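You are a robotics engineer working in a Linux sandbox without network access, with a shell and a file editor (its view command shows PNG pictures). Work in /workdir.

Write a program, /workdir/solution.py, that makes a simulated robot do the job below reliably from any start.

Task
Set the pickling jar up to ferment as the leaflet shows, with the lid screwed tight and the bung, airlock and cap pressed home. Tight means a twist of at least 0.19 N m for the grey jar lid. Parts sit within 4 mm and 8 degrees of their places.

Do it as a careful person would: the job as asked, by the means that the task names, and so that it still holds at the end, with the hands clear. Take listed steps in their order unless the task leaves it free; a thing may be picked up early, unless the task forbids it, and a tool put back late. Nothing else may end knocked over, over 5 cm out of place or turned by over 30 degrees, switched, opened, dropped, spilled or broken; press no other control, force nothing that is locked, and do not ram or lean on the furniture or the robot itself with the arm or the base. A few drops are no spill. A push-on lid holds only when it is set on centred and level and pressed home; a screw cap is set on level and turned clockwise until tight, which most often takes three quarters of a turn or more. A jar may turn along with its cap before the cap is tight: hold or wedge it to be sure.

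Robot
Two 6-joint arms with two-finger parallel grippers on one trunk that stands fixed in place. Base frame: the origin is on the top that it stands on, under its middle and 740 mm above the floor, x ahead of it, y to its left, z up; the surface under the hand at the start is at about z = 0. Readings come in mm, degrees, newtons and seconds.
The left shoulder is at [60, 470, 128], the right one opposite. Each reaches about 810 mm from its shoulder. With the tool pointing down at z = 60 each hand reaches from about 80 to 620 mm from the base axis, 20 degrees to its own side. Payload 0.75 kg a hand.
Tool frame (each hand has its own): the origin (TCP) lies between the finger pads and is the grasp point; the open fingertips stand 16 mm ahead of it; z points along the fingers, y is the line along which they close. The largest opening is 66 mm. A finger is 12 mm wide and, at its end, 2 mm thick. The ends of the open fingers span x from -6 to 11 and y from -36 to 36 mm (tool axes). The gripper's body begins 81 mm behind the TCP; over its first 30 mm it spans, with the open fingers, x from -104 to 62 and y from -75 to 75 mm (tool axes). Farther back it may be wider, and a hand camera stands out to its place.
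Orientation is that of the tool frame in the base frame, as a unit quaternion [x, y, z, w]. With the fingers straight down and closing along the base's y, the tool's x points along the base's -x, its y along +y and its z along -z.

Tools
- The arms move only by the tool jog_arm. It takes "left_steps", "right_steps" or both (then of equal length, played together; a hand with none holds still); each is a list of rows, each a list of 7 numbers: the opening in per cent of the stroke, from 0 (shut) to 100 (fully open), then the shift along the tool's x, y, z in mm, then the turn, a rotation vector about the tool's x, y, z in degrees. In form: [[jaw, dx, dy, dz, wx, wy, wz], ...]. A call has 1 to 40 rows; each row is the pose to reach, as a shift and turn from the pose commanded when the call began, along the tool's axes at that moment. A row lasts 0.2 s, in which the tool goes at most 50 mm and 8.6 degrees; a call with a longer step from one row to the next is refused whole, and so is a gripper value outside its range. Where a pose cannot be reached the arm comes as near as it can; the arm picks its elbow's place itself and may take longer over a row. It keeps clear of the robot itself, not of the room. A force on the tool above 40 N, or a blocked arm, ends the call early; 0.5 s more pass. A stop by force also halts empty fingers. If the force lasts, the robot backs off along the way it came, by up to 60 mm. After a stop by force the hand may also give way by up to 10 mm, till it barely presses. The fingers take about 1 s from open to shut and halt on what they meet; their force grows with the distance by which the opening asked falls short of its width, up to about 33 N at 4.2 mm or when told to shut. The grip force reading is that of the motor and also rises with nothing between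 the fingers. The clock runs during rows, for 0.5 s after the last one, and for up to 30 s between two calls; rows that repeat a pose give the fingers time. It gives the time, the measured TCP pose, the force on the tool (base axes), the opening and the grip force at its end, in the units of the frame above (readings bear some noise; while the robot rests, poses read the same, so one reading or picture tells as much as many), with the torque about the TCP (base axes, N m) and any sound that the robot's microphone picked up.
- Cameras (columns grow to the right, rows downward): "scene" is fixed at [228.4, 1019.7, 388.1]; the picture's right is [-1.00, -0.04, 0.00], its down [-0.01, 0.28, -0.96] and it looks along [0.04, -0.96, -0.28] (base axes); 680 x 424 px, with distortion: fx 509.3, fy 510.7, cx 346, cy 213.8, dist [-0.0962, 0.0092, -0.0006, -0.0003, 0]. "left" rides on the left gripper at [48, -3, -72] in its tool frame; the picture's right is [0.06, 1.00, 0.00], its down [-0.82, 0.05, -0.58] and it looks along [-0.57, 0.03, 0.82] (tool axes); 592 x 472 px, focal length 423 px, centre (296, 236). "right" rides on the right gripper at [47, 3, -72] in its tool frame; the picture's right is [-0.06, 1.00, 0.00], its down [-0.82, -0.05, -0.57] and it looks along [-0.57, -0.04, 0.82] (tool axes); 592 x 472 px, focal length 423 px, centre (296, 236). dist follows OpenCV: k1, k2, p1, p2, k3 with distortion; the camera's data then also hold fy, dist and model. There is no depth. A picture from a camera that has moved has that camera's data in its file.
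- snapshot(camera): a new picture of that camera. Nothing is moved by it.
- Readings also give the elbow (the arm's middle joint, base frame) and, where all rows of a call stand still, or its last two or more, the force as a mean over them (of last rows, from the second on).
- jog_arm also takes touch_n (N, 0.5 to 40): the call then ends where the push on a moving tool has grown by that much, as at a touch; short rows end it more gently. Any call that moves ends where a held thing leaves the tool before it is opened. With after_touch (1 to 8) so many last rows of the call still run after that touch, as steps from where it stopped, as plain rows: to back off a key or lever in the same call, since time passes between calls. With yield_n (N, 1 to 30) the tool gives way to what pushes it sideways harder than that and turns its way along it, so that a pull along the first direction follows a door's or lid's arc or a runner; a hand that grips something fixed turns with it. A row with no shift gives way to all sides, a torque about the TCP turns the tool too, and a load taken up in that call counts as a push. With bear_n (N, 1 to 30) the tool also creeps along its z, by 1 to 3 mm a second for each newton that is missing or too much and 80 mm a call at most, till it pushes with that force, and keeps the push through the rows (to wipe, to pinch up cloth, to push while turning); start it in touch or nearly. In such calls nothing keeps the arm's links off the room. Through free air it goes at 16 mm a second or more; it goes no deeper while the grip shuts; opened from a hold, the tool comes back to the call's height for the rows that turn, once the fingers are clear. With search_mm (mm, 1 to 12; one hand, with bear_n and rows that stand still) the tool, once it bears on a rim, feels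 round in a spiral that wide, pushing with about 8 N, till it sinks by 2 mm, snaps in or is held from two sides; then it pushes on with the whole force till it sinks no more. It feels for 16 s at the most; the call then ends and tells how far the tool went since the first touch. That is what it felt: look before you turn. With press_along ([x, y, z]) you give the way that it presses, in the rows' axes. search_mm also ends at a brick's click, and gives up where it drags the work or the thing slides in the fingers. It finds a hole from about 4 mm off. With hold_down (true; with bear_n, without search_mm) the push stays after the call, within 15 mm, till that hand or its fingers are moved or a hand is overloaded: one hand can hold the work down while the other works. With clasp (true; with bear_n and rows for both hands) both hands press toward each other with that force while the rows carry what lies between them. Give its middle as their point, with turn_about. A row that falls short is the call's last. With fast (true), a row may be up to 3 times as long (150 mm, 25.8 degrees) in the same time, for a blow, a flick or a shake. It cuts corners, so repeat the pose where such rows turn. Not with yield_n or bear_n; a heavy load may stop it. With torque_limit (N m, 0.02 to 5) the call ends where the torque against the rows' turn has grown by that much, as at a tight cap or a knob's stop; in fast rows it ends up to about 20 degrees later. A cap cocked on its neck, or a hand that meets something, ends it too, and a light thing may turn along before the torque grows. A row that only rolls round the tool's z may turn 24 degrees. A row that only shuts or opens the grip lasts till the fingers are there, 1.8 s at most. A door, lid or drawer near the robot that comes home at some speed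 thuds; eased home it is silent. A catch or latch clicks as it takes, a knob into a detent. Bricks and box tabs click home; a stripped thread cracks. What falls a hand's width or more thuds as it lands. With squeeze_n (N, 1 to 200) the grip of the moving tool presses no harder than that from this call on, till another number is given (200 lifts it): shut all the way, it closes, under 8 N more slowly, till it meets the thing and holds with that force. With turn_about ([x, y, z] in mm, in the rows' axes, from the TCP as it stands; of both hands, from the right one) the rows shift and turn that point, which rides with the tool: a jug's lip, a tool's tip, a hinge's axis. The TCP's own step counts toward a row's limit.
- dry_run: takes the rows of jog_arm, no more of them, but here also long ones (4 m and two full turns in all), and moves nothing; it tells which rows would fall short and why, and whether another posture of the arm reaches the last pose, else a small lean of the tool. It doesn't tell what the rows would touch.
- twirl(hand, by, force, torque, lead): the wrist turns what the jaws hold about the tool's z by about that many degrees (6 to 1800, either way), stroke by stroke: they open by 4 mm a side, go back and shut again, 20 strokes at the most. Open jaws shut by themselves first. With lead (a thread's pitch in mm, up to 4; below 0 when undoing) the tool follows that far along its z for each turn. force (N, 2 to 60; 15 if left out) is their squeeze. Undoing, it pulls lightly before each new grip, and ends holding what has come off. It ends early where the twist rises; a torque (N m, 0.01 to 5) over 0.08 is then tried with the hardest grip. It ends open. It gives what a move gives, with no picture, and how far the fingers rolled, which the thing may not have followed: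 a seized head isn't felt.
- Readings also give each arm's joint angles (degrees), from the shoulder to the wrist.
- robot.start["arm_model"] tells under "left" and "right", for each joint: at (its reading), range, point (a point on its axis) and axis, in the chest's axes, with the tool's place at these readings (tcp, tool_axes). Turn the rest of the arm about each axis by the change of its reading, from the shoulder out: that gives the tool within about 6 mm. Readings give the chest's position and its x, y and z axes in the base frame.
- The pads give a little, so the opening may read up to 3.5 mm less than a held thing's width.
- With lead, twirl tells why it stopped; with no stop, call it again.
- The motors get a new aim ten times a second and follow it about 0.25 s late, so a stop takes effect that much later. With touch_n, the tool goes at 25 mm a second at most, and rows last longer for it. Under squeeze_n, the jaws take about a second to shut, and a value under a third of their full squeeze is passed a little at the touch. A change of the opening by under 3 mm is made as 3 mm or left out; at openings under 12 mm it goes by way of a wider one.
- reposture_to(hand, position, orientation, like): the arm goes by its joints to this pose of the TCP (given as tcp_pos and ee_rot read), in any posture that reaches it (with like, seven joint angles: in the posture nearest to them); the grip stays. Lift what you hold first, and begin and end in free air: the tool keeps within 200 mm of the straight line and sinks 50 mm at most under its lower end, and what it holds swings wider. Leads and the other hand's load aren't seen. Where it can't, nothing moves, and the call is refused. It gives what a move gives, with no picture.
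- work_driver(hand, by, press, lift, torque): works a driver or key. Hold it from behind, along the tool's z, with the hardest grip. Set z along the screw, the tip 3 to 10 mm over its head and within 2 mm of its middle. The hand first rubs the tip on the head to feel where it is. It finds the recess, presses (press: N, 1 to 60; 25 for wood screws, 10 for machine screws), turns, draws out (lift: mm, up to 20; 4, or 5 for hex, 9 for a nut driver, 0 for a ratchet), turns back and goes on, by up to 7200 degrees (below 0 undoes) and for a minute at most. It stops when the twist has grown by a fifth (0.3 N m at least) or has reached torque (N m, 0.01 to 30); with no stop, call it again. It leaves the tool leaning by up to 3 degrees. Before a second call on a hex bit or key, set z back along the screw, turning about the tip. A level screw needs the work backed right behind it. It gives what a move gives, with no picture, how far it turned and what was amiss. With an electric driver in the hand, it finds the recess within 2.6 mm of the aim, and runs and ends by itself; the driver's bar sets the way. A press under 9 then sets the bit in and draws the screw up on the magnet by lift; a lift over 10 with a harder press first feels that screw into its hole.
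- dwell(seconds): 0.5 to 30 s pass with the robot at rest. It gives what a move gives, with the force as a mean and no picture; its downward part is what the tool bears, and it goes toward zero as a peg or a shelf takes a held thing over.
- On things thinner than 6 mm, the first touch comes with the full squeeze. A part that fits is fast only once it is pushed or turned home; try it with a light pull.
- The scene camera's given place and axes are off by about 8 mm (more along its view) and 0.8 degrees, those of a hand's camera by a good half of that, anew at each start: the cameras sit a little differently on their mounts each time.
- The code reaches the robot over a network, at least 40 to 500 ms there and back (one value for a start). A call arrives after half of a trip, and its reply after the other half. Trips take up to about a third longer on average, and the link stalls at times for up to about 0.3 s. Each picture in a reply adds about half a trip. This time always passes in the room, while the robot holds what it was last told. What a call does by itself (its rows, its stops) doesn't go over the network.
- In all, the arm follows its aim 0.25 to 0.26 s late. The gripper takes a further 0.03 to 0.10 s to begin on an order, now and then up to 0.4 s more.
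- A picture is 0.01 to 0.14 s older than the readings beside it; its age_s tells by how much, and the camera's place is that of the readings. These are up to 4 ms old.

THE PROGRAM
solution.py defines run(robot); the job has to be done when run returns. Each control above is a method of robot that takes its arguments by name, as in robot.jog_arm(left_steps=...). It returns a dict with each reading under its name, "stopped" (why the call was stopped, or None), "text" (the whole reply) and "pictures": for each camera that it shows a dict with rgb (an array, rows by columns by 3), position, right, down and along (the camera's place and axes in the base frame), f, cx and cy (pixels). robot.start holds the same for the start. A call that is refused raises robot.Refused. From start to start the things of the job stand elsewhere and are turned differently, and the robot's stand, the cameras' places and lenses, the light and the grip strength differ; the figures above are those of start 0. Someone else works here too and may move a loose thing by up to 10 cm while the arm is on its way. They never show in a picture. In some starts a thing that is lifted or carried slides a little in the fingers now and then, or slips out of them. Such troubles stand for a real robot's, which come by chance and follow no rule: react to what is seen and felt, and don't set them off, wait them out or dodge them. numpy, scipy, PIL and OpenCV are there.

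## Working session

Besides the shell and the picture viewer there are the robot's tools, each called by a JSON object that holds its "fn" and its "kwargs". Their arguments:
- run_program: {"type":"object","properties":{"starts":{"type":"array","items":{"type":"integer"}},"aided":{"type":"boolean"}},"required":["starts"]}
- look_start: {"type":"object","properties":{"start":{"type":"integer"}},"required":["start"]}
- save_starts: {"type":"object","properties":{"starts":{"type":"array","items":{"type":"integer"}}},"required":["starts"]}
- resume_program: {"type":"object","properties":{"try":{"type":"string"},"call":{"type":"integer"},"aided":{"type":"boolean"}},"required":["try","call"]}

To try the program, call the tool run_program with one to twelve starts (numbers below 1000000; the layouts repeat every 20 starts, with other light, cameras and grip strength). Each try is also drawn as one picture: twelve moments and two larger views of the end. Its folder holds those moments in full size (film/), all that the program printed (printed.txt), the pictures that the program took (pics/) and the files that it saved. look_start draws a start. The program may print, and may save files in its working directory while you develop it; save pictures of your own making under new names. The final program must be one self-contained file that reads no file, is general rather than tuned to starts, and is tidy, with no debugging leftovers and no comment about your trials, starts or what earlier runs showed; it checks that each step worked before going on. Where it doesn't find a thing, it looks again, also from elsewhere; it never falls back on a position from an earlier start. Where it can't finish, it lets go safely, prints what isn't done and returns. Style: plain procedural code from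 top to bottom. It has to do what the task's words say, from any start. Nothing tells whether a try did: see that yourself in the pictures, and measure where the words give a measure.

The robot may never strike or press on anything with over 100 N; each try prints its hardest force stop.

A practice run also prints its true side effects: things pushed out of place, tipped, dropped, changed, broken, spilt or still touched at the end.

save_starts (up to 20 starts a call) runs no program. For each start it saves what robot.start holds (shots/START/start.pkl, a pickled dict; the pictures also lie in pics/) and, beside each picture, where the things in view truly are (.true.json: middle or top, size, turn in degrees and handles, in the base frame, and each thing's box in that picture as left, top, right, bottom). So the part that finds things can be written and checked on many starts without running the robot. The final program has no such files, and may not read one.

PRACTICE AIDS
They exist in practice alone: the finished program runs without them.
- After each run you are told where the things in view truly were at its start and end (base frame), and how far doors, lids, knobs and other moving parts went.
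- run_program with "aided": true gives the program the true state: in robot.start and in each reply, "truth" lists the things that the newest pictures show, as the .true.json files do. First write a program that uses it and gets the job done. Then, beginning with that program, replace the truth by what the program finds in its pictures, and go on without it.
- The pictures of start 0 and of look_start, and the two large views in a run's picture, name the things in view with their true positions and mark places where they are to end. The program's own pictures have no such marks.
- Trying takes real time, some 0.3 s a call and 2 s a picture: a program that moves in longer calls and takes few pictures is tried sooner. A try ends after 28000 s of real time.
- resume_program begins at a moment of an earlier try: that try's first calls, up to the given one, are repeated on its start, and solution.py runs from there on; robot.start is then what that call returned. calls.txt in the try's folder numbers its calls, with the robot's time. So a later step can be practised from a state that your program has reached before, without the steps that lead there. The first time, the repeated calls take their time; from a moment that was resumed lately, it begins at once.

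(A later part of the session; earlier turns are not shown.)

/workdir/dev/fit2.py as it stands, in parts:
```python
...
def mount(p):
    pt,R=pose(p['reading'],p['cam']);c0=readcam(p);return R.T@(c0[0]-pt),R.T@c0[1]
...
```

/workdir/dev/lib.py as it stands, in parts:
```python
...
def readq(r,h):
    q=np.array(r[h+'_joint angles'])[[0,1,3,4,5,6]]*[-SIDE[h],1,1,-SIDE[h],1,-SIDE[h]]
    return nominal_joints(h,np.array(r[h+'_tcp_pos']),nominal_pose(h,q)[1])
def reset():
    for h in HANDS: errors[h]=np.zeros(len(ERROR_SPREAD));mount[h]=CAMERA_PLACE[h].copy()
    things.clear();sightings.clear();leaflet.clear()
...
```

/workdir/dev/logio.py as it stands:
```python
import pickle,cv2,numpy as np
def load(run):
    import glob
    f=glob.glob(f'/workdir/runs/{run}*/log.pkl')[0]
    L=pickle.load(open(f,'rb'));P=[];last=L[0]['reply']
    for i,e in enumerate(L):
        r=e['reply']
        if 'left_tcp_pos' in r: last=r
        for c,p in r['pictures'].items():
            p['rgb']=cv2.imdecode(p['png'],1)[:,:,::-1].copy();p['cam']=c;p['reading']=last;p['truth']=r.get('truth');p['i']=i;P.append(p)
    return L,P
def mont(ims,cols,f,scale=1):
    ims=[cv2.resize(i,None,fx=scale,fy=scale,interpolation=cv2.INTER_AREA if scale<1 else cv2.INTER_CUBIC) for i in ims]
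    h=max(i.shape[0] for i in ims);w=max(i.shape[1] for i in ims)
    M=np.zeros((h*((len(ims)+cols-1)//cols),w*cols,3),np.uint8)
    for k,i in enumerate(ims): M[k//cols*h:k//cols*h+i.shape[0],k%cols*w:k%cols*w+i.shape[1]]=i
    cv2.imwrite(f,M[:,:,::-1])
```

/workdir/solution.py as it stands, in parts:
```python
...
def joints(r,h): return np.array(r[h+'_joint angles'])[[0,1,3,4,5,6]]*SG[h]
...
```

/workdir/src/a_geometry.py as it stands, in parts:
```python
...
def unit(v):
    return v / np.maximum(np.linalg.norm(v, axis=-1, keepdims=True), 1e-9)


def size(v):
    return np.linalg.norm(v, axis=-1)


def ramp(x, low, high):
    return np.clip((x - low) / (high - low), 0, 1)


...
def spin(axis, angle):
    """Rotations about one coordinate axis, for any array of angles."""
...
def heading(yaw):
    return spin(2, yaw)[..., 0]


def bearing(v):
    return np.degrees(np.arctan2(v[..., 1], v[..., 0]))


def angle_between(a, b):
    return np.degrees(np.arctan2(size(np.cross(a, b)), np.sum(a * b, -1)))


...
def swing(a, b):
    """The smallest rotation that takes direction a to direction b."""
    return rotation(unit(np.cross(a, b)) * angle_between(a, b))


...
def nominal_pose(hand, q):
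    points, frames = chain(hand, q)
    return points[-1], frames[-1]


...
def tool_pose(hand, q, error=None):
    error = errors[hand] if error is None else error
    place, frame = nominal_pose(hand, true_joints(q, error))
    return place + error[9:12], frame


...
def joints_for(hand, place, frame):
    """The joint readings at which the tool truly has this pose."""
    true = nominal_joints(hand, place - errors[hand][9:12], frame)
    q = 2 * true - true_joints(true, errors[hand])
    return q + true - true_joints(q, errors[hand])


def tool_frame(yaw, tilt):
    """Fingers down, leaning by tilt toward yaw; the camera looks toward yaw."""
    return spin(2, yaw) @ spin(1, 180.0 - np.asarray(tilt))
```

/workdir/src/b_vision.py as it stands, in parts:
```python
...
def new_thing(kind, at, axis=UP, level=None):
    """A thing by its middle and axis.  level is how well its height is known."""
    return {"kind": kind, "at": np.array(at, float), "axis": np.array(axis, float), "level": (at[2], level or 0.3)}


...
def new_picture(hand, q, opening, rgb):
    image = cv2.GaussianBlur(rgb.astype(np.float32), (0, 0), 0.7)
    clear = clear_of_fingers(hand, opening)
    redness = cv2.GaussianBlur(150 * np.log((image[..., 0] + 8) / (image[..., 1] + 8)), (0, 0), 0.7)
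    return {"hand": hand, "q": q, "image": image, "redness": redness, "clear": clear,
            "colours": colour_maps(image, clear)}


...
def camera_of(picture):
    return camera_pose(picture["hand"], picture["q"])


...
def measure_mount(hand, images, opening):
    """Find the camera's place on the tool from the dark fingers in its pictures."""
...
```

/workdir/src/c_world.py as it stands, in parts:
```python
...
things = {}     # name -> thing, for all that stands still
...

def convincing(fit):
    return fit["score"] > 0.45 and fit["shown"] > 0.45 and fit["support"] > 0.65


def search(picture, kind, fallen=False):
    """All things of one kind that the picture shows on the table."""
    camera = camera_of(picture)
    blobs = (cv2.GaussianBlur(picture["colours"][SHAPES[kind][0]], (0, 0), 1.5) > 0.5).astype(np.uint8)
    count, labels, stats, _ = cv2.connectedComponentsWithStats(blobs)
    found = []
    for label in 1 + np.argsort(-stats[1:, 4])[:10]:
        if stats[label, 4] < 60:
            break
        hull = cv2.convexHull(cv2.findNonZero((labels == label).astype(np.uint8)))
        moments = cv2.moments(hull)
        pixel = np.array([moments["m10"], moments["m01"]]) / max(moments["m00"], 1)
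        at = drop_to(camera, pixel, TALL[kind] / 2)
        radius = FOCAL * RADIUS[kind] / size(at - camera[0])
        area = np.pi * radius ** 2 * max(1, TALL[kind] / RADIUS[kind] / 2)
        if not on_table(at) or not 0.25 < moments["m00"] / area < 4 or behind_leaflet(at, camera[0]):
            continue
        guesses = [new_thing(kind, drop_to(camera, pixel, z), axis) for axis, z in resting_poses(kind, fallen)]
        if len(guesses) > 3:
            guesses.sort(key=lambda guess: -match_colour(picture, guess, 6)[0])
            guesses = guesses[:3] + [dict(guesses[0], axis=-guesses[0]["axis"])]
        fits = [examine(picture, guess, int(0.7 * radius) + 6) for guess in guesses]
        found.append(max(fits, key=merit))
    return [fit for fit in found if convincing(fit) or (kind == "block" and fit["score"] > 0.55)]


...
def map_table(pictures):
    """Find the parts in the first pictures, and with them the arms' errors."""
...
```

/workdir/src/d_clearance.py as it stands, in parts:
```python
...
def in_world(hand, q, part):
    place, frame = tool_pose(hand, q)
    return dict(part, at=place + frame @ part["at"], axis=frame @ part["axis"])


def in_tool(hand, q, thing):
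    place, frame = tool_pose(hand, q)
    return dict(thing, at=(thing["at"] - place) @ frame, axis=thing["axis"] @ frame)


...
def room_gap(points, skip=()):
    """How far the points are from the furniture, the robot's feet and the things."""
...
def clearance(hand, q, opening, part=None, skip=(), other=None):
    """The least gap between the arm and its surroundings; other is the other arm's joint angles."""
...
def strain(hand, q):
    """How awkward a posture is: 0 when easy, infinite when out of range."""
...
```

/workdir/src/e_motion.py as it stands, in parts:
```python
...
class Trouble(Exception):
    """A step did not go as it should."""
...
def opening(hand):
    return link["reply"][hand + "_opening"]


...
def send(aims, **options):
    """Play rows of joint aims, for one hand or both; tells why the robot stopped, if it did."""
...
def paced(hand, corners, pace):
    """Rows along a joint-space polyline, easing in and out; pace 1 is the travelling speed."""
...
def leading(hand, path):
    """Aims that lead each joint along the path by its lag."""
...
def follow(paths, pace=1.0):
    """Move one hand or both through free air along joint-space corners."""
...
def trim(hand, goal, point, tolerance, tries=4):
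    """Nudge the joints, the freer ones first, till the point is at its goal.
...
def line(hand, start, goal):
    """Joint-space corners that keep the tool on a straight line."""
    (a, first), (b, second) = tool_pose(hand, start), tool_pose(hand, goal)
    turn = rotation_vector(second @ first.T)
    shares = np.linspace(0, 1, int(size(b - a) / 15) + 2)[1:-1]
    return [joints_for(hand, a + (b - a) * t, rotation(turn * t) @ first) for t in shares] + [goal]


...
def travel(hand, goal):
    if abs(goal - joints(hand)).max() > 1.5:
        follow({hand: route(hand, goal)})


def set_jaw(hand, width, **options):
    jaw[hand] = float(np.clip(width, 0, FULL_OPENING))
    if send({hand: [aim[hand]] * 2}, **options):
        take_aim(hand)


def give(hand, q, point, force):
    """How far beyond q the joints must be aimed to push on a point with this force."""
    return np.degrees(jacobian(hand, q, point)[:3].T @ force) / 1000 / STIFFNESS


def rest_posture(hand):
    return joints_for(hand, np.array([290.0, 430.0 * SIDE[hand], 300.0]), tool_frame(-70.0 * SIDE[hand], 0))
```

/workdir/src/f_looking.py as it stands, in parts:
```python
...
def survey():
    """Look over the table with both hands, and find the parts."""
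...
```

View /workdir/tmp/a.png

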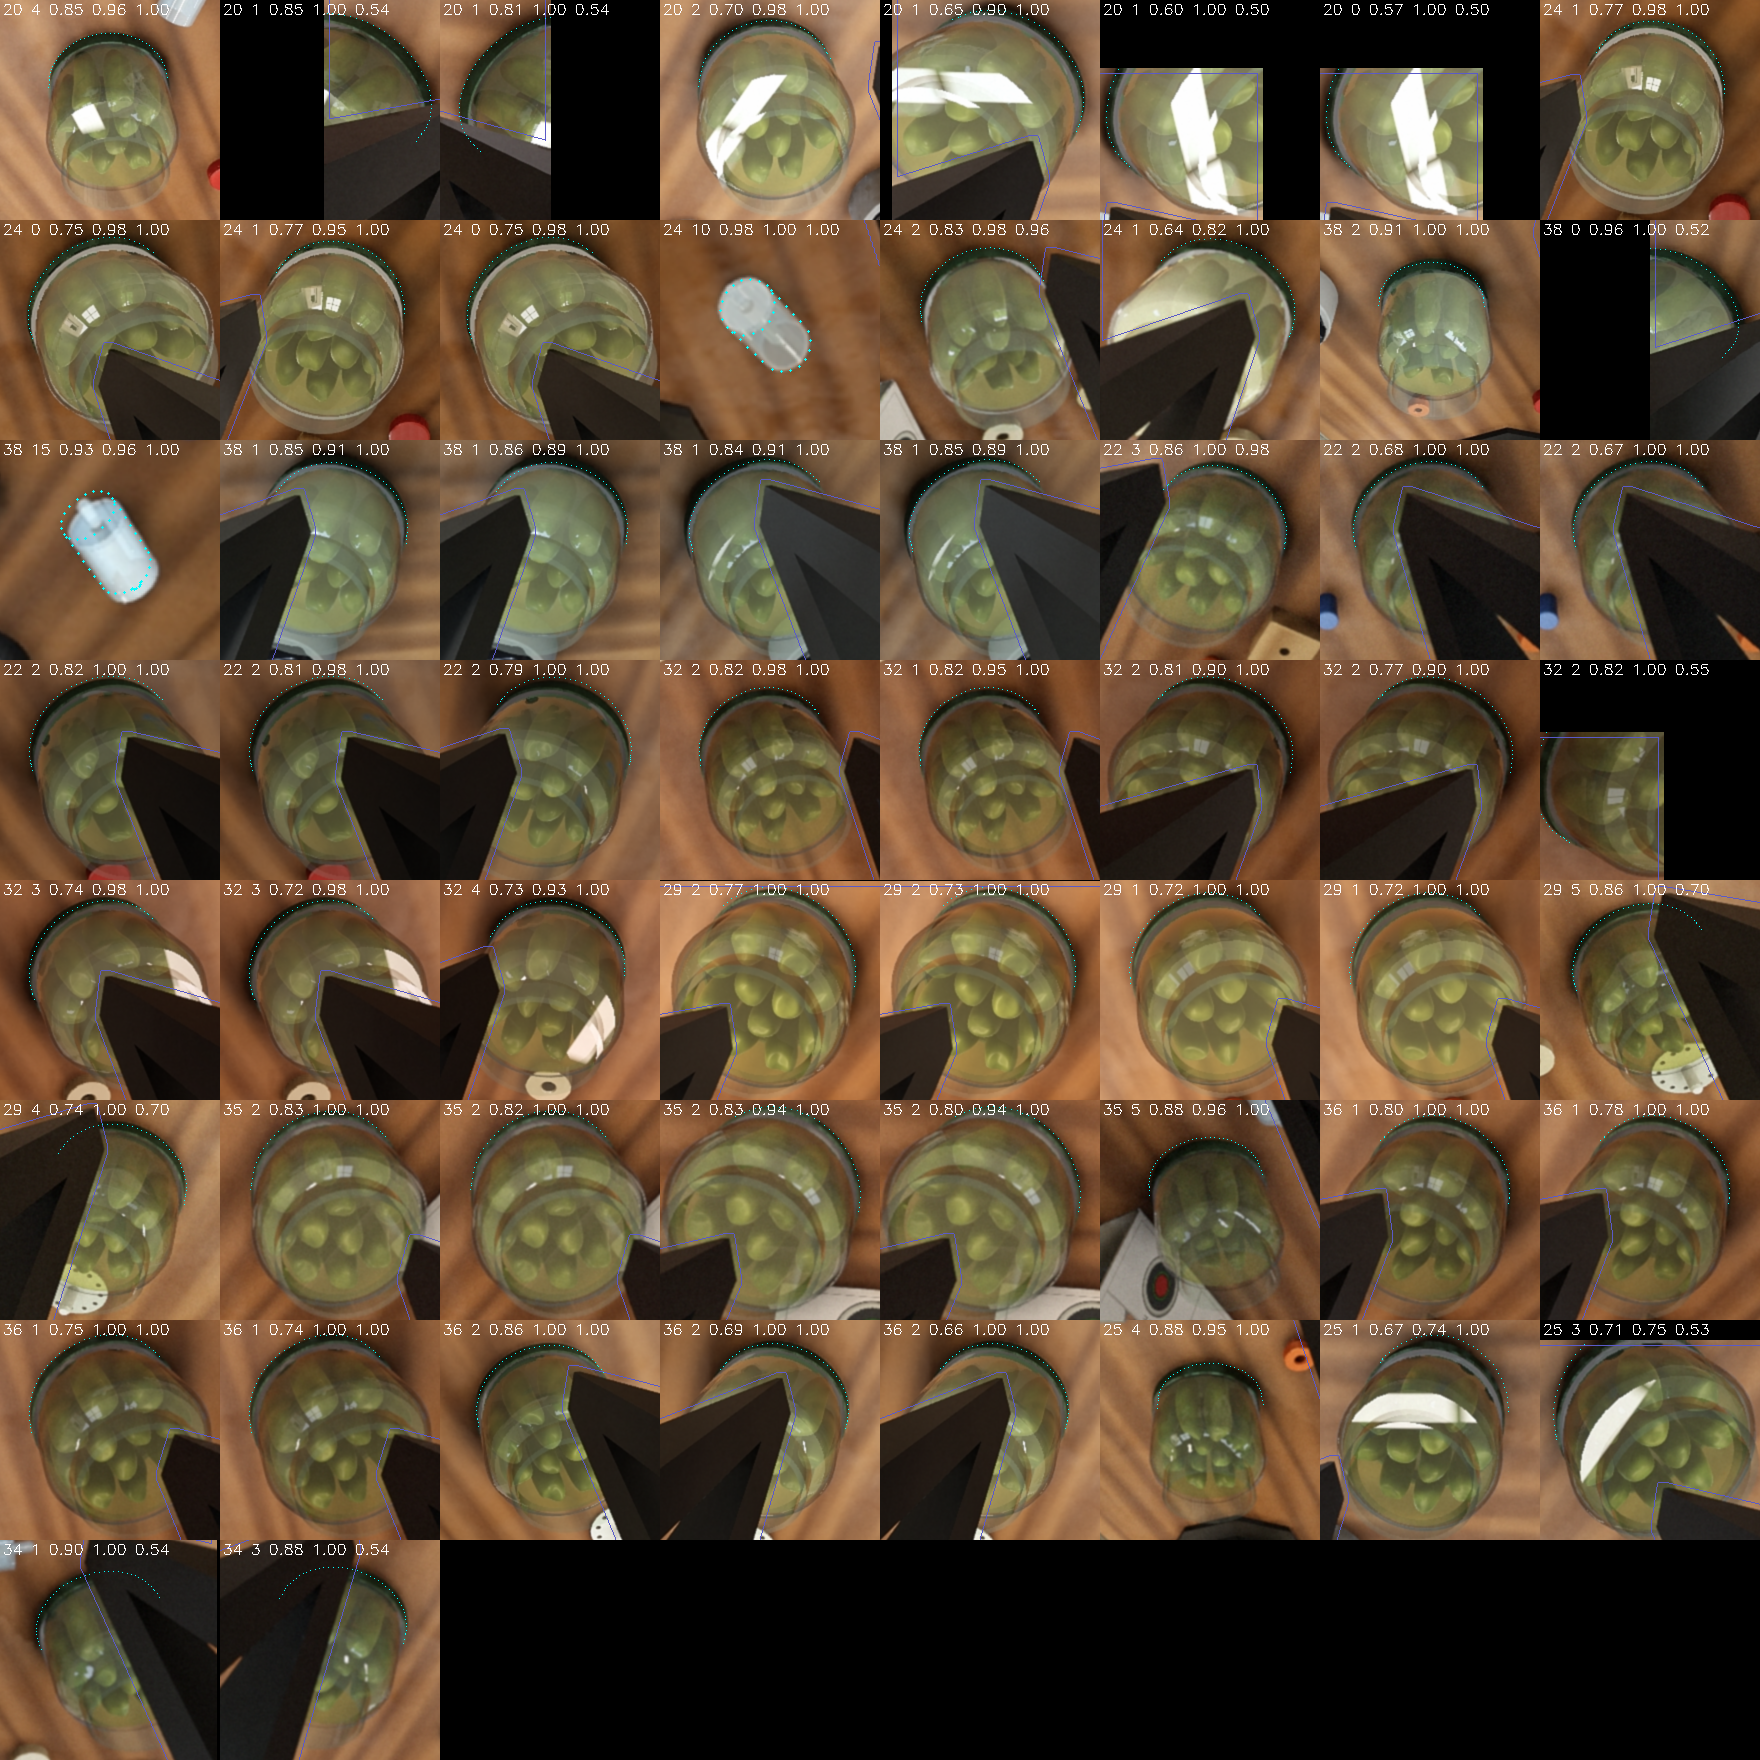

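```bash
cd /workdir/src; python3 - <<'E'
s=open('c_world.py').read()
s=s.replace('''        found.append(max(fits, key=merit))
    return [fit for fit in found if convincing(fit) or (kind == "block" and fit["score"] > 0.55)]''','''        fit = max(fits, key=merit)
        if convincing(fit) and all(size(fit["at"] - known["at"]) > 25 for known in found):
            found.append(fit)
    return found''')
s=s.replace('''def convincing(fit):
''','''def convincing(fit):
    if fit["kind"] == "block":
        return fit["score"] > 0.55
''')
open('c_world.py','w').write(s)
E
cat > g_planning.py <<'E'
# ------------------------------------------------------------------ planning

# Each kind's grip: its height above the part's base, its depth in the fingers, its width.
GRIP = {"plate": (20, 10, 12.8), "weight": (10, 10, 47.6), "lid": (37, 7, 43.8), "collar": (10.5, 10, 57.4),
        "bung": (20.5, 10, 29.7), "airlock": (52, 6, 36), "float": (30, 10.5, 21.8), "cap": (10.5, 10, 43.6)}
YAWS, TILTS = np.arange(-180, 180, 15.0), np.arange(-90, 91, 5.0)
STAND_OFF = 65


def lying(thing):
    return abs(thing["axis"][2]) < 0.5


def approach_width(kind):
    return min(GRIP[kind][2] + 30, FULL_OPENING)


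def grip_pose(thing, yaw, tilt):
    """The tool's pose for a grip; yaw and tilt count from the part's own axis."""
    height, depth, _ = GRIP[thing["kind"]]
    axis = thing["axis"]
    frame = spin(2, bearing(axis) * lying(thing)) @ spin(1, angle_between(UP, axis)) @ tool_frame(yaw, tilt)
    return thing["at"] + axis * (height - TALL[thing["kind"]] / 2) - depth * frame[..., 2], frame


def grip_costs(hand, thing, skip, rise=None):
    """What each tilt and yaw costs at a thing, and the postures.

    The hand comes along its fingers, or, with rise, from that far straight above.
    """
    tilt, yaw = np.meshgrid(TILTS, YAWS, indexing="ij")
    place, frame = grip_pose(thing, yaw, tilt)
    away = -STAND_OFF * frame[..., 2] if rise is None else rise * UP
    near, far = joints_for(hand, place, frame), joints_for(hand, place + away, frame)
    cost = strain(hand, near) + 0.5 * strain(hand, far)
    cost[abs(near - far).max(-1) > 45] = np.inf
    if lying(thing):
        cost[(abs(frame[..., 2, 1]) > 0.01) | (frame[..., 2, 2] > -0.7)] = np.inf
    elif thing["kind"] != "airlock":
        cost[abs(tilt) > 45] = np.inf
    width = approach_width(thing["kind"]) if rise is None else GRIP[thing["kind"]][2] + 5
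    usable = np.isfinite(cost)
    if usable.any():
        gap = np.minimum(clearance(hand, near[usable], width, skip=skip), clearance(hand, far[usable], width, skip=skip))
        cost[usable] += np.where(gap > -1, 4 * ramp(-gap, -16, 0) ** 2, np.inf)
    return cost, near


def best_grip(kind, starts, ends):
    """The cheapest hand, tilt and yaws, given each hand's costs where the part is and where it goes."""
    plans = []
    lean = (np.maximum(abs(TILTS) - 45, 0) if kind == "airlock" else TILTS) ** 2 / (200 if kind == "lid" else 500)
    for hand in HANDS:
        (first, pick), (second, put) = starts[hand], ends[hand]
        roll = abs(pick[:, :, None, 5] - put[:, None, :, 5]) + abs(pick[:, :, None, 5] - joints(hand)[5]) / 2
        total = first[:, :, None] + second[:, None, :] + lean[:, None, None] + roll / 400
        t, i, j = np.unravel_index(total.argmin(), total.shape)
        plans.append({"hand": hand, "tilt": TILTS[t], "pick": YAWS[i], "put": YAWS[j], "cost": total[t, i, j]})
    return min(plans, key=lambda plan: plan["cost"])


def free_spots(name):
    """Places on the table where the part could be set down for a new grip."""
    thing = things[name]
    grid = np.array([[x, y, thing["at"][2]] for x in range(140, 501, 40) for y in range(-320, 321, 40)])
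    room = room_gap(grid * [1, 1, 0] + 10 * UP, [name]) - max(RADIUS[thing["kind"]], TALL[thing["kind"]] / 2)
    spots = []
    for i in np.argsort(-np.minimum(room, 70) + abs(grid[:, 1]) / 20):
        if room[i] > 25 and all(size(grid[i] - spot) > 75 for spot in spots):
            spots.append(grid[i])
    axes = heading(np.arange(0, 360, 45.0)) if lying(thing) else [thing["axis"]]
    return [new_thing(thing["kind"], spot, axis) for spot in spots[:16] for axis in axes]


def plan_move(name, goal, rise):
    """How to take a part to its goal: directly, or first to a spot from where that goes better."""
    thing = things[name]
    starts = {hand: grip_costs(hand, thing, [name]) for hand in HANDS}
    ends = {hand: grip_costs(hand, goal, [name] + fitted[-1:], rise) for hand in HANDS}
    best = dict(best_grip(thing["kind"], starts, ends), spot=None)
    for spot in free_spots(name) if best["cost"] > 4 else ():
        there = {hand: grip_costs(hand, spot, [name]) for hand in HANDS}
        first = best_grip(thing["kind"], starts, there)
        cost = 3 + 0.5 * first["cost"] + best_grip(thing["kind"], there, ends)["cost"]
        if cost < best["cost"]:
            best = dict(first, spot=spot, cost=cost)
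    if not np.isfinite(best["cost"]):
        raise Trouble(f"no hand can take the {name} to its place")
    return best


E
cat > h_job.py <<'E'
# ------------------------------------------------------------------ handling

def base_of(thing):
    return thing["at"] - thing["axis"] * TALL[thing["kind"]] / 2


def top_of(thing):
    return thing["at"] + thing["axis"] * TALL[thing["kind"]] / 2


def make_room(hand):
    """Take the other arm out of this one's way."""
    other = OTHER[hand]
    travel(other, rest_posture(other))


def pick_up(name, plan):
    hand, kind = plan["hand"], things[name]["kind"]

    def posture(back):
        place, frame = grip_pose(things[name], plan["pick"], plan["tilt"])
        return joints_for(hand, place - back * frame[:, 2], frame)

    make_room(hand)
    jaw[hand] = FULL_OPENING
    travel(hand, posture(STAND_OFF))
    picture = look(hand)
    if name not in picture["seen"]:
        raise Trouble(f"the {name} is not where it was")
    if lying(things[name]):
        things[name]["axis"] = unit(picture["seen"][name]["axis"] * [1, 1, 0])
    jaw[hand] = approach_width(kind)
    follow({hand: line(hand, joints(hand), posture(22))}, 0.6)
    look(hand)
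    follow({hand: line(hand, joints(hand), posture(0))}, 0.3)
    trim(hand, posture(0), np.array([0, 0, 10.0]), (1.0, 1.0, 1.0))
    set_jaw(hand, 0)
    held[hand] = in_tool(hand, joints(hand), things.pop(name))
    note('gripped', name, opening(hand), held[hand]['at'], held[hand]['axis'])  #DEV
    place, frame = tool_pose(hand, joints(hand))
    follow({hand: line(hand, joints(hand), joints_for(hand, place + 45 * UP, frame))}, 0.5)


def holding_posture(hand, base, axis, frame):
    """The posture, near the given tool frame, that puts the held part's base and axis there."""
    part = held[hand]
    frame = swing(frame @ part["axis"], axis) @ frame
    return joints_for(hand, base - frame @ base_of(part), frame)


def let_go(hand, name, rise):
    part = in_world(hand, joints(hand), held.pop(hand))
    set_jaw(hand, opening(hand) + 9)
    place, frame = tool_pose(hand, joints(hand))
    follow({hand: line(hand, joints(hand), joints_for(hand, place + rise * UP, frame))}, 0.5)
    jaw[hand] = FULL_OPENING
    return part


def set_down(name, plan):
    hand, spot = plan["hand"], plan["spot"]
    frame = grip_pose(spot, plan["put"], plan["tilt"])[1]
    travel(hand, holding_posture(hand, base_of(spot) + 35 * UP, spot["axis"], frame))
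    look(hand)
    goal = holding_posture(hand, base_of(spot) - 1.5 * UP, spot["axis"], frame)
    follow({hand: line(hand, joints(hand), goal)}, 0.3)
    part = let_go(hand, name, 60)
    things[name] = new_thing(spot["kind"], [*part["at"][:2], spot["at"][2]], spot["axis"])


def seat_for(kind):
    """Where a part's base goes: the point where it enters, and how far it sinks from there."""
    jar = things["jar"]
    if kind == "plate":
        return np.r_[jar["at"][:2], 126], 38
    if kind == "weight":
        return top_of(things["plate"]), 32.2 - 15 * (len(fitted) - 1)
    if kind == "lid":
        return np.r_[jar["at"][:2], 126], 16
    if kind == "collar":
        return top_of(things["lid"]), 30.4
    if kind == "bung":
        return top_of(things["lid"]), 12.4
    if kind == "airlock":
        return top_of(things["bung"]), 18
    return top_of(things["airlock"]), 46 if kind == "float" else 13


DEEPEST = {"weight": 19, "float": 25}


def bear(hand, goal, force, rows=3):
    point = base_of(held[hand])
    start = aim[hand]
    end = leading(hand, [goal])[0] + give(hand, goal, point, -force * UP)
    stopped = send({hand: np.linspace(start, end, rows + 1)[1:].tolist() + [end] * 2})
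    state(hand, f'bear {force} {stopped}')  #DEV


def put_on_jar(name, plan):
    hand = plan["hand"]
    kind = held[hand]["kind"]
    frame = tool_frame(plan["put"], plan["tilt"])

    def posture(above):
        return holding_posture(hand, seat_for(kind)[0] + above * UP, UP, frame)

    travel(hand, posture(25))
    picture = look(hand)
    note('in hand', round(picture['part']['support'], 2), held[hand]['at'], held[hand]['axis'])  #DEV
    follow({hand: line(hand, joints(hand), posture(5))}, 0.3)
    state(hand, 'before trim')  #DEV
    trim(hand, posture(5), base_of(held[hand]), (0.5, 2.0, 0.7))
    look(hand)
    state(hand, 'after trim')  #DEV
    depth = min(seat_for(kind)[1], DEEPEST.get(kind, 99))
    for d in (4, depth):
        goal = posture(-d)
        send({hand: leading(hand, paced(hand, [joints(hand), *line(hand, joints(hand), goal)], 0.15))})
        state(hand, f'down {d}')  #DEV
    if kind in ("plate", "collar", "lid"):
        bear(hand, goal, 4)
    if kind in ("bung", "airlock", "cap"):
        for force in (5, 10, 15, 20, 25, 30):
            bear(hand, goal, force)
            look(hand)
            if link["reply"]["stopped"]:
                break
    if kind == "lid":
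        look(hand)
        screw(hand)
    send({hand: [joints(hand)] * 3})
    state(hand, 'relaxed')  #DEV
    part = let_go(hand, name, 70)
    entry, depth = seat_for(kind)
    things[name] = new_thing(kind, [*part["at"][:2], entry[2] - depth + TALL[kind] / 2], UP, 4)
    fitted.append(name)
    look(hand)
    report(name)  #DEV


def screw(hand):
    for stroke in range(3):
        q0 = joints(hand)
        while aim[hand][5] < 150:
            rows = aim[hand] + np.outer([5, 10, 15], [0, 0, 0, 0, 0, 1])
            send({hand: rows})
            state(hand, f'turn {joints(hand)[5] - q0[5]:.0f} slack {(aim[hand] - joints(hand))[5]:.2f}')  #DEV
            if (aim[hand] - joints(hand))[5] > 2.5:
                look(hand)
                return
        look(hand)
        pressed = aim[hand]
        send({hand: [joints(hand)] * 2})
        set_jaw(hand, 58)
        send({hand: np.linspace(aim[hand], np.r_[aim[hand][:5], -150], 42)[1:]})
        set_jaw(hand, 0)
        send({hand: [np.r_[pressed[:5], -150]] * 2})


def fit_part(name):
    kind = things[name]["kind"]
    for _ in range(3):
        entry, depth = seat_for(kind)
        depth = min(depth, DEEPEST.get(kind, 99))
        plan = plan_move(name, new_thing(kind, entry + (TALL[kind] / 2 - depth) * UP), depth + 25)
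        note('plan', name, {k: v if k != 'spot' or v is None else v['at'] for k, v in plan.items()})  #DEV
        pick_up(name, plan)
        if plan["spot"] is None:
            return put_on_jar(name, plan)
        set_down(name, plan)


def start_up(robot):
    link.update(robot=robot, reply=robot.start)
    for store in (things, sightings, leaflet, held, fitted):
        store.clear()
    for hand in HANDS:
        errors[hand], mount[hand] = np.zeros(len(ERROR_SPREAD)), CAMERA_PLACE[hand]
        aim[hand], jaw[hand], lag[hand] = joints(hand), FULL_OPENING, np.outer([-1, 1], TYPICAL_LAG)


ORDER = ("plate", "first weight", "second weight", "lid", "collar", "bung", "airlock", "float", "cap")


def run(robot):
    start_up(robot)
    survey()
    for name in ORDER:
        fit_part(name)
E
cat > z_dev.py <<'E'


# ---- development only
import pickle, copy, time, traceback
np.set_printoptions(precision=1, suppress=True, linewidth=200)
DEV = {'log': [], 'lines': [], 'truth': {}, 'looks': [], 'n': 0, 't0': time.time()}


class Tap:
    def __init__(s, robot):
        s.robot, s.start, s.Refused = robot, robot.start, robot.Refused
        s.add('start', {}, robot.start)

    def add(s, n, k, r):
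        e = {a: b for a, b in r.items() if a not in ('pictures', 'text')}
        e['png'] = {c: cv2.imencode('.png', p['rgb'][:, :, ::-1])[1] for c, p in r.get('pictures', {}).items()}
        DEV['log'].append(dict(call=n, args=k, reply=e))
        extra = [l for l in r.get('text', '').split('\n') if l and not l.startswith(('left_', 'right_', 'clock', 'chest', 'truth'))]
        if n in ('jog_arm', 'twirl') and extra:
            note('   >>', ' | '.join(extra)[:200])
        for t in r.get('truth') or []:
            key = t['name'].split()[-1]
            DEV['truth'].setdefault(key, []).append((len(DEV['log']), t))

    def __getattr__(s, n):
        def f(**k):
            DEV['n'] += 1
            r = getattr(s.robot, n)(**k)
            s.add(n, k, r)
            return r
        return f


def note(*a):
    DEV['lines'].append(f"[{DEV['n']} {link['reply']['clock']:.0f}] " + ' '.join(str(np.round(x, 2)) if isinstance(x, float) else str(x) for x in a))


def state(hand, what):
    r = link['reply']
    part = in_world(hand, joints(hand), held[hand])
    entry = seat_for(part['kind'])[0] if part['kind'] not in [things[n]['kind'] for n in fitted] or part['kind'] == 'weight' else np.r_[things['jar']['at'][:2], 0]
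    note('  ', what, 'base', base_of(part) - entry, 'tilt', np.degrees(part['axis'][:2]), 'F', r.get(hand + '_mean force', r[hand + '_contact_force']), 'Mz', r[hand + '_ft_torque'][2], 'open', opening(hand))


def latest(kind):
    rows = DEV['truth'].get(kind)
    if not rows:
        return []
    return [t for n, t in rows if n == rows[-1][0]]


def report(name):
    jar = latest('jar')
    if jar:
        c = np.array(jar[0]['centre']) * [1, 1, 0]
        ts = [t for t in latest(things[name]['kind']) if size((np.array(t['centre']) - c)[:2]) < 60]
        note('placed', name, 'mine', things[name]['at'] - things['jar']['at'] * [1, 1, 0], 'true', [((np.array(t['centre']) - c).tolist(), t.get('tilt'), t.get('yaw')) for t in ts], 'jar', jar[0]['centre'], jar[0]['yaw'])


plain_look, plain_run = look, run


def look(hand):
    before = copy.deepcopy((dict(things), dict(held), dict(errors), dict(mount), list(fitted)))
    p = plain_look(hand)
    DEV['looks'].append(dict(n=DEV['n'], i=len(DEV['log']) - 1, hand=hand, q=p['q'], opening=opening(hand), before=before, fits=p.get('fits', {}), part=p.get('part'), other=joints(OTHER[hand])))
    text = ' '.join(f"{n[:6]}:{f['support']:.2f}/{f['shown']:.1f}{np.round(f['at'] - before[0][n]['at'], 1)}" for n, f in p.get('fits', {}).items() if f['shown'] > 0 and (n in fitted[-2:] or n == 'jar' or size(f['at'] - camera_of(p)[0]) < 190))
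    if hand in held:
        ts = [t for t in latest(held[hand]['kind']) if t['centre'][2] > 60]
        if ts and latest('jar'):
            w = in_world(hand, p['q'], held[hand])
            text += f" HELD {p['part']['support']:.2f} mine {w['at'] - things['jar']['at'] * [1, 1, 0]} true {np.array(max(ts, key=lambda t: t['centre'][2])['centre']) - np.array(latest('jar')[0]['centre']) * [1, 1, 0]} tilt {ts[0].get('tilt')}"
    note('   look', hand[0], text)
    return p


def run(robot):
    try:
        plain_run(Tap(robot))
    except Exception:
        DEV['lines'].append(traceback.format_exc()[-900:])
        print(DEV['lines'][-1][-300:])
    finally:
        open('notes.txt', 'w').write('\n'.join(DEV['lines']) + '\n')
        pickle.dump(dict(log=DEV['log'], looks=DEV['looks'], sightings=sightings, errors=errors, mount=mount, things=things, leaflet=leaflet, lag=lag), open('dev.pkl', 'wb'))
        print(f"{time.time() - DEV['t0']:.0f}s real, cpu {time.process_time():.0f}")
E
cd ..; cat > mk.sh <<'E'
#!/bin/bash
# dev build: ./mk.sh ; final build: ./mk.sh final
cd /workdir
if [ "$1" = final ]; then cat src/[a-y]_*.py | grep -v '#DEV' > solution.py; else cat src/[a-z]_*.py > solution.py; fi
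python3 -c "import ast;ast.parse(open('solution.py').read())" && wc -l solution.py
E
chmod +x mk.sh; ./mk.sh
cat > dev/t_plan.py <<'E'
exec(open('/workdir/dev/lib.py').read())
def note(*a): pass
def fake_reply(Q):
    r={}
    for h,q in Q.items():
        m=-SIDE[h];r[h+'_joint angles']=np.insert(q*[m,1,1,m,1,m],2,0);r[h+'_tcp_pos']=nominal_pose(h,q)[0];r[h+'_opening']=66
    return r
for st in map(int,sys.argv[1:]):
    L,P=load(f'00{7 if st<30 and st!=28 else 8}_start{st}');P=P[3:15];reset();fitted.clear();held.clear()
    f=f'/workdir/tmp/world{st}.pkl'
    if not os.path.exists(f):
        for h in HANDS: measure_mount(h,[p['rgb'] for p in P if p['cam']==h],66)
        map_table([new_picture(p['cam'],readq(p['reading'],p['cam']),66,p['rgb']) for p in P])
        if 'plate' not in things: things['plate']=new_thing('plate',[311,211,18])
        pickle.dump((things,leaflet,errors,mount),open(f,'wb'))
    for a,b in zip((things,leaflet,errors,mount),pickle.load(open(f,'rb'))): a.update(b)
    Q={h:rest_posture(h) for h in HANDS};link['reply']=fake_reply(Q);out=[];t0=time.time()
    for h in HANDS: jaw[h]=66
    for name in ORDER:
        kind=things[name]['kind']
        for _ in range(3):
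            entry,full=seat_for(kind);depth=min(full,DEEPEST.get(kind,99))
            try: plan=plan_move(name,new_thing(kind,entry+(TALL[kind]/2-depth)*UP),depth+25)
            except Trouble: out.append(name+' FAIL');break
            out.append(f"{name[:3]}:{plan['hand'][0]}{plan['tilt']:.0f}({plan['cost']:.1f})"+('>' if plan['spot'] else ''))
            if plan['spot'] is None: break
            things[name]=plan['spot']
        things[name]=new_thing(kind,entry+(TALL[kind]/2-full)*UP);fitted.append(name)
    print(st,' '.join(out),f'{time.time()-t0:.0f}s')
E
python3 dev/t_plan.py 20 21 22 23 24 25 26 27 28 29 > tmp/o1 2>&1 & python3 dev/t_plan.py 30 31 32 33 34 35 36 37 38 39 > tmp/o2 2>&1; wait; cat tmp/o1 tmp/o2
```

```text
1423 solution.py
20 pla:l10(0.6) fir:l5(2.9) sec:l5(2.5) lid:r10(1.1) col:l10(1.0) bun:r0(3.0) airlock FAIL flo:r20(0.9) cap:r0(1.4) 2s
21 pla:l5(0.2) fir:l0(2.3) sec:l0(1.9) lid:r5(0.3) col:l5(0.7) bun:r0(3.0) air:r-70(4.5) flo:r5(0.2) cap:r0(1.5) 2s
22 pla:l5(0.4) fir:l5(2.8) sec:l0(2.4) lid:r20(2.3) col:l10(1.0) bun:r10(3.7) airlock FAIL flo:l20(1.4) cap:l15(2.6) 2s
23 pla:l0(0.1) fir:l20(4.7) sec:l0(1.8) lid:r0(0.0) col:l0(0.4) bun:l0(3.0) air:r-45(2.4) flo:r10(0.4) cap:r5(1.6) 2s
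24 pla:l5(0.2) fir:l0(2.3) sec:l0(1.9) lid:l15(1.7) col:l5(0.7) bun:r20(4.9) air:r50(1.9) flo:r30(2.6) cap:r25(3.7) 2s
25 pla:r10(0.5) fir:l0(5.4)> fir:r0(2.4) sec:l25(5.7) lid:r0(0.0) col:l25(3.0) bun:r-5(3.3) air:l60(2.4) flo:r0(0.2) cap:r20(2.3) 3s
26 pla:l0(8.0)> pla:r30(4.9) fir:l0(9.2)> fir:r30(6.2) sec:r40(7.9) lid:r30(6.0) col:r30(3.4) bun:r35(7.2) air:r-50(1.6) flo:r40(5.4) cap:r40(6.5) 8s
27 pla:l10(0.7) fir:l5(3.3) sec:l5(3.0) lid:r0(0.0) col:l10(1.4) bun:r0(3.0) airlock FAIL flo:r10(0.3) cap:r10(1.7) 2s
28 pla:l0(0.1) fir:l0(2.2) sec:l0(1.8) lid:l15(1.6) col:l0(0.4) bun:r0(6.0)> bun:l0(3.0) air:r55(1.2) flo:l0(0.1) cap:l30(3.6) 2s
29 pla:l0(0.1) fir:l0(2.2) sec:l0(1.9) lid:r10(1.5) col:l0(0.6) bun:r15(4.4) air:r75(6.6)> air:r50(1.0) flo:l30(2.0) cap:r25(3.6) 3s
30 pla:r0(0.1) fir:l0(5.2)> fir:r0(2.2) sec:l5(4.9)> sec:r0(1.8) lid:r5(0.2) col:r0(0.4) bun:r0(3.0) air:r55(1.4) flo:r0(0.0) cap:r0(1.5) 3s
31 pla:r5(0.3) fir:l10(3.1) sec:l10(3.0) lid:r0(0.0) col:r10(0.8) bun:r0(3.3) air:l50(1.3) flo:r0(0.0) cap:r20(2.3) 1s
32 pla:l5(0.3) fir:l0(2.5) sec:l0(2.2) lid:r5(0.2) col:l10(0.8) bun:r5(3.5) air:l-60(2.3) flo:r20(0.9) cap:r15(2.1) 1s
33 pla:l0(0.1) fir:l0(2.3) sec:l0(1.9) lid:r5(0.2) col:l0(0.5) bun:r5(3.4) air:r50(1.2) flo:r15(1.0) cap:r15(2.1) 1s
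34 pla:l0(0.1) fir:l0(2.2) sec:l0(1.8) lid:l25(3.8) col:l0(0.5) bun:l5(3.4) airlock FAIL flo:r0(3.1)> flo:l5(0.1) cap:l10(1.7) 3s
35 pla:l0(0.1) fir:l0(2.2) sec:l0(1.9) lid:r0(3.0)> lid:l0(0.0) col:l0(0.5) bun:l10(4.0) air:r-60(2.5) flo:r15(3.9)> flo:l15(0.6) cap:l30(4.0) 5s
36 pla:l5(0.3) fir:l5(2.6) sec:l5(2.3) lid:r10(0.9) col:l10(0.8) bun:r15(4.2) air:r-45(1.5) flo:r25(1.7) cap:r20(3.2) 2s
37 pla:l0(0.1) fir:l0(2.2) sec:l0(1.8) lid:l5(0.2) col:l10(0.8) bun:l10(3.9) air:r50(0.8) flo:r10(3.3)> flo:l5(0.2) cap:r0(4.5)> cap:l5(1.5) 3s
38 pla:l10(1.3) fir:r5(3.0) sec:r0(1.9) lid:r0(0.0) col:r10(0.8) bun:r0(3.0) air:r-45(1.2) flo:r0(0.0) cap:r0(1.4) 1s
39 pla:l0(0.1) fir:l0(2.4) sec:l0(1.8) lid:l0(0.0) col:l0(0.4) bun:l30(5.5) air:l-70(3.6) flo:l35(3.6) cap:r0(4.5)> cap:l0(1.5) 3s
```

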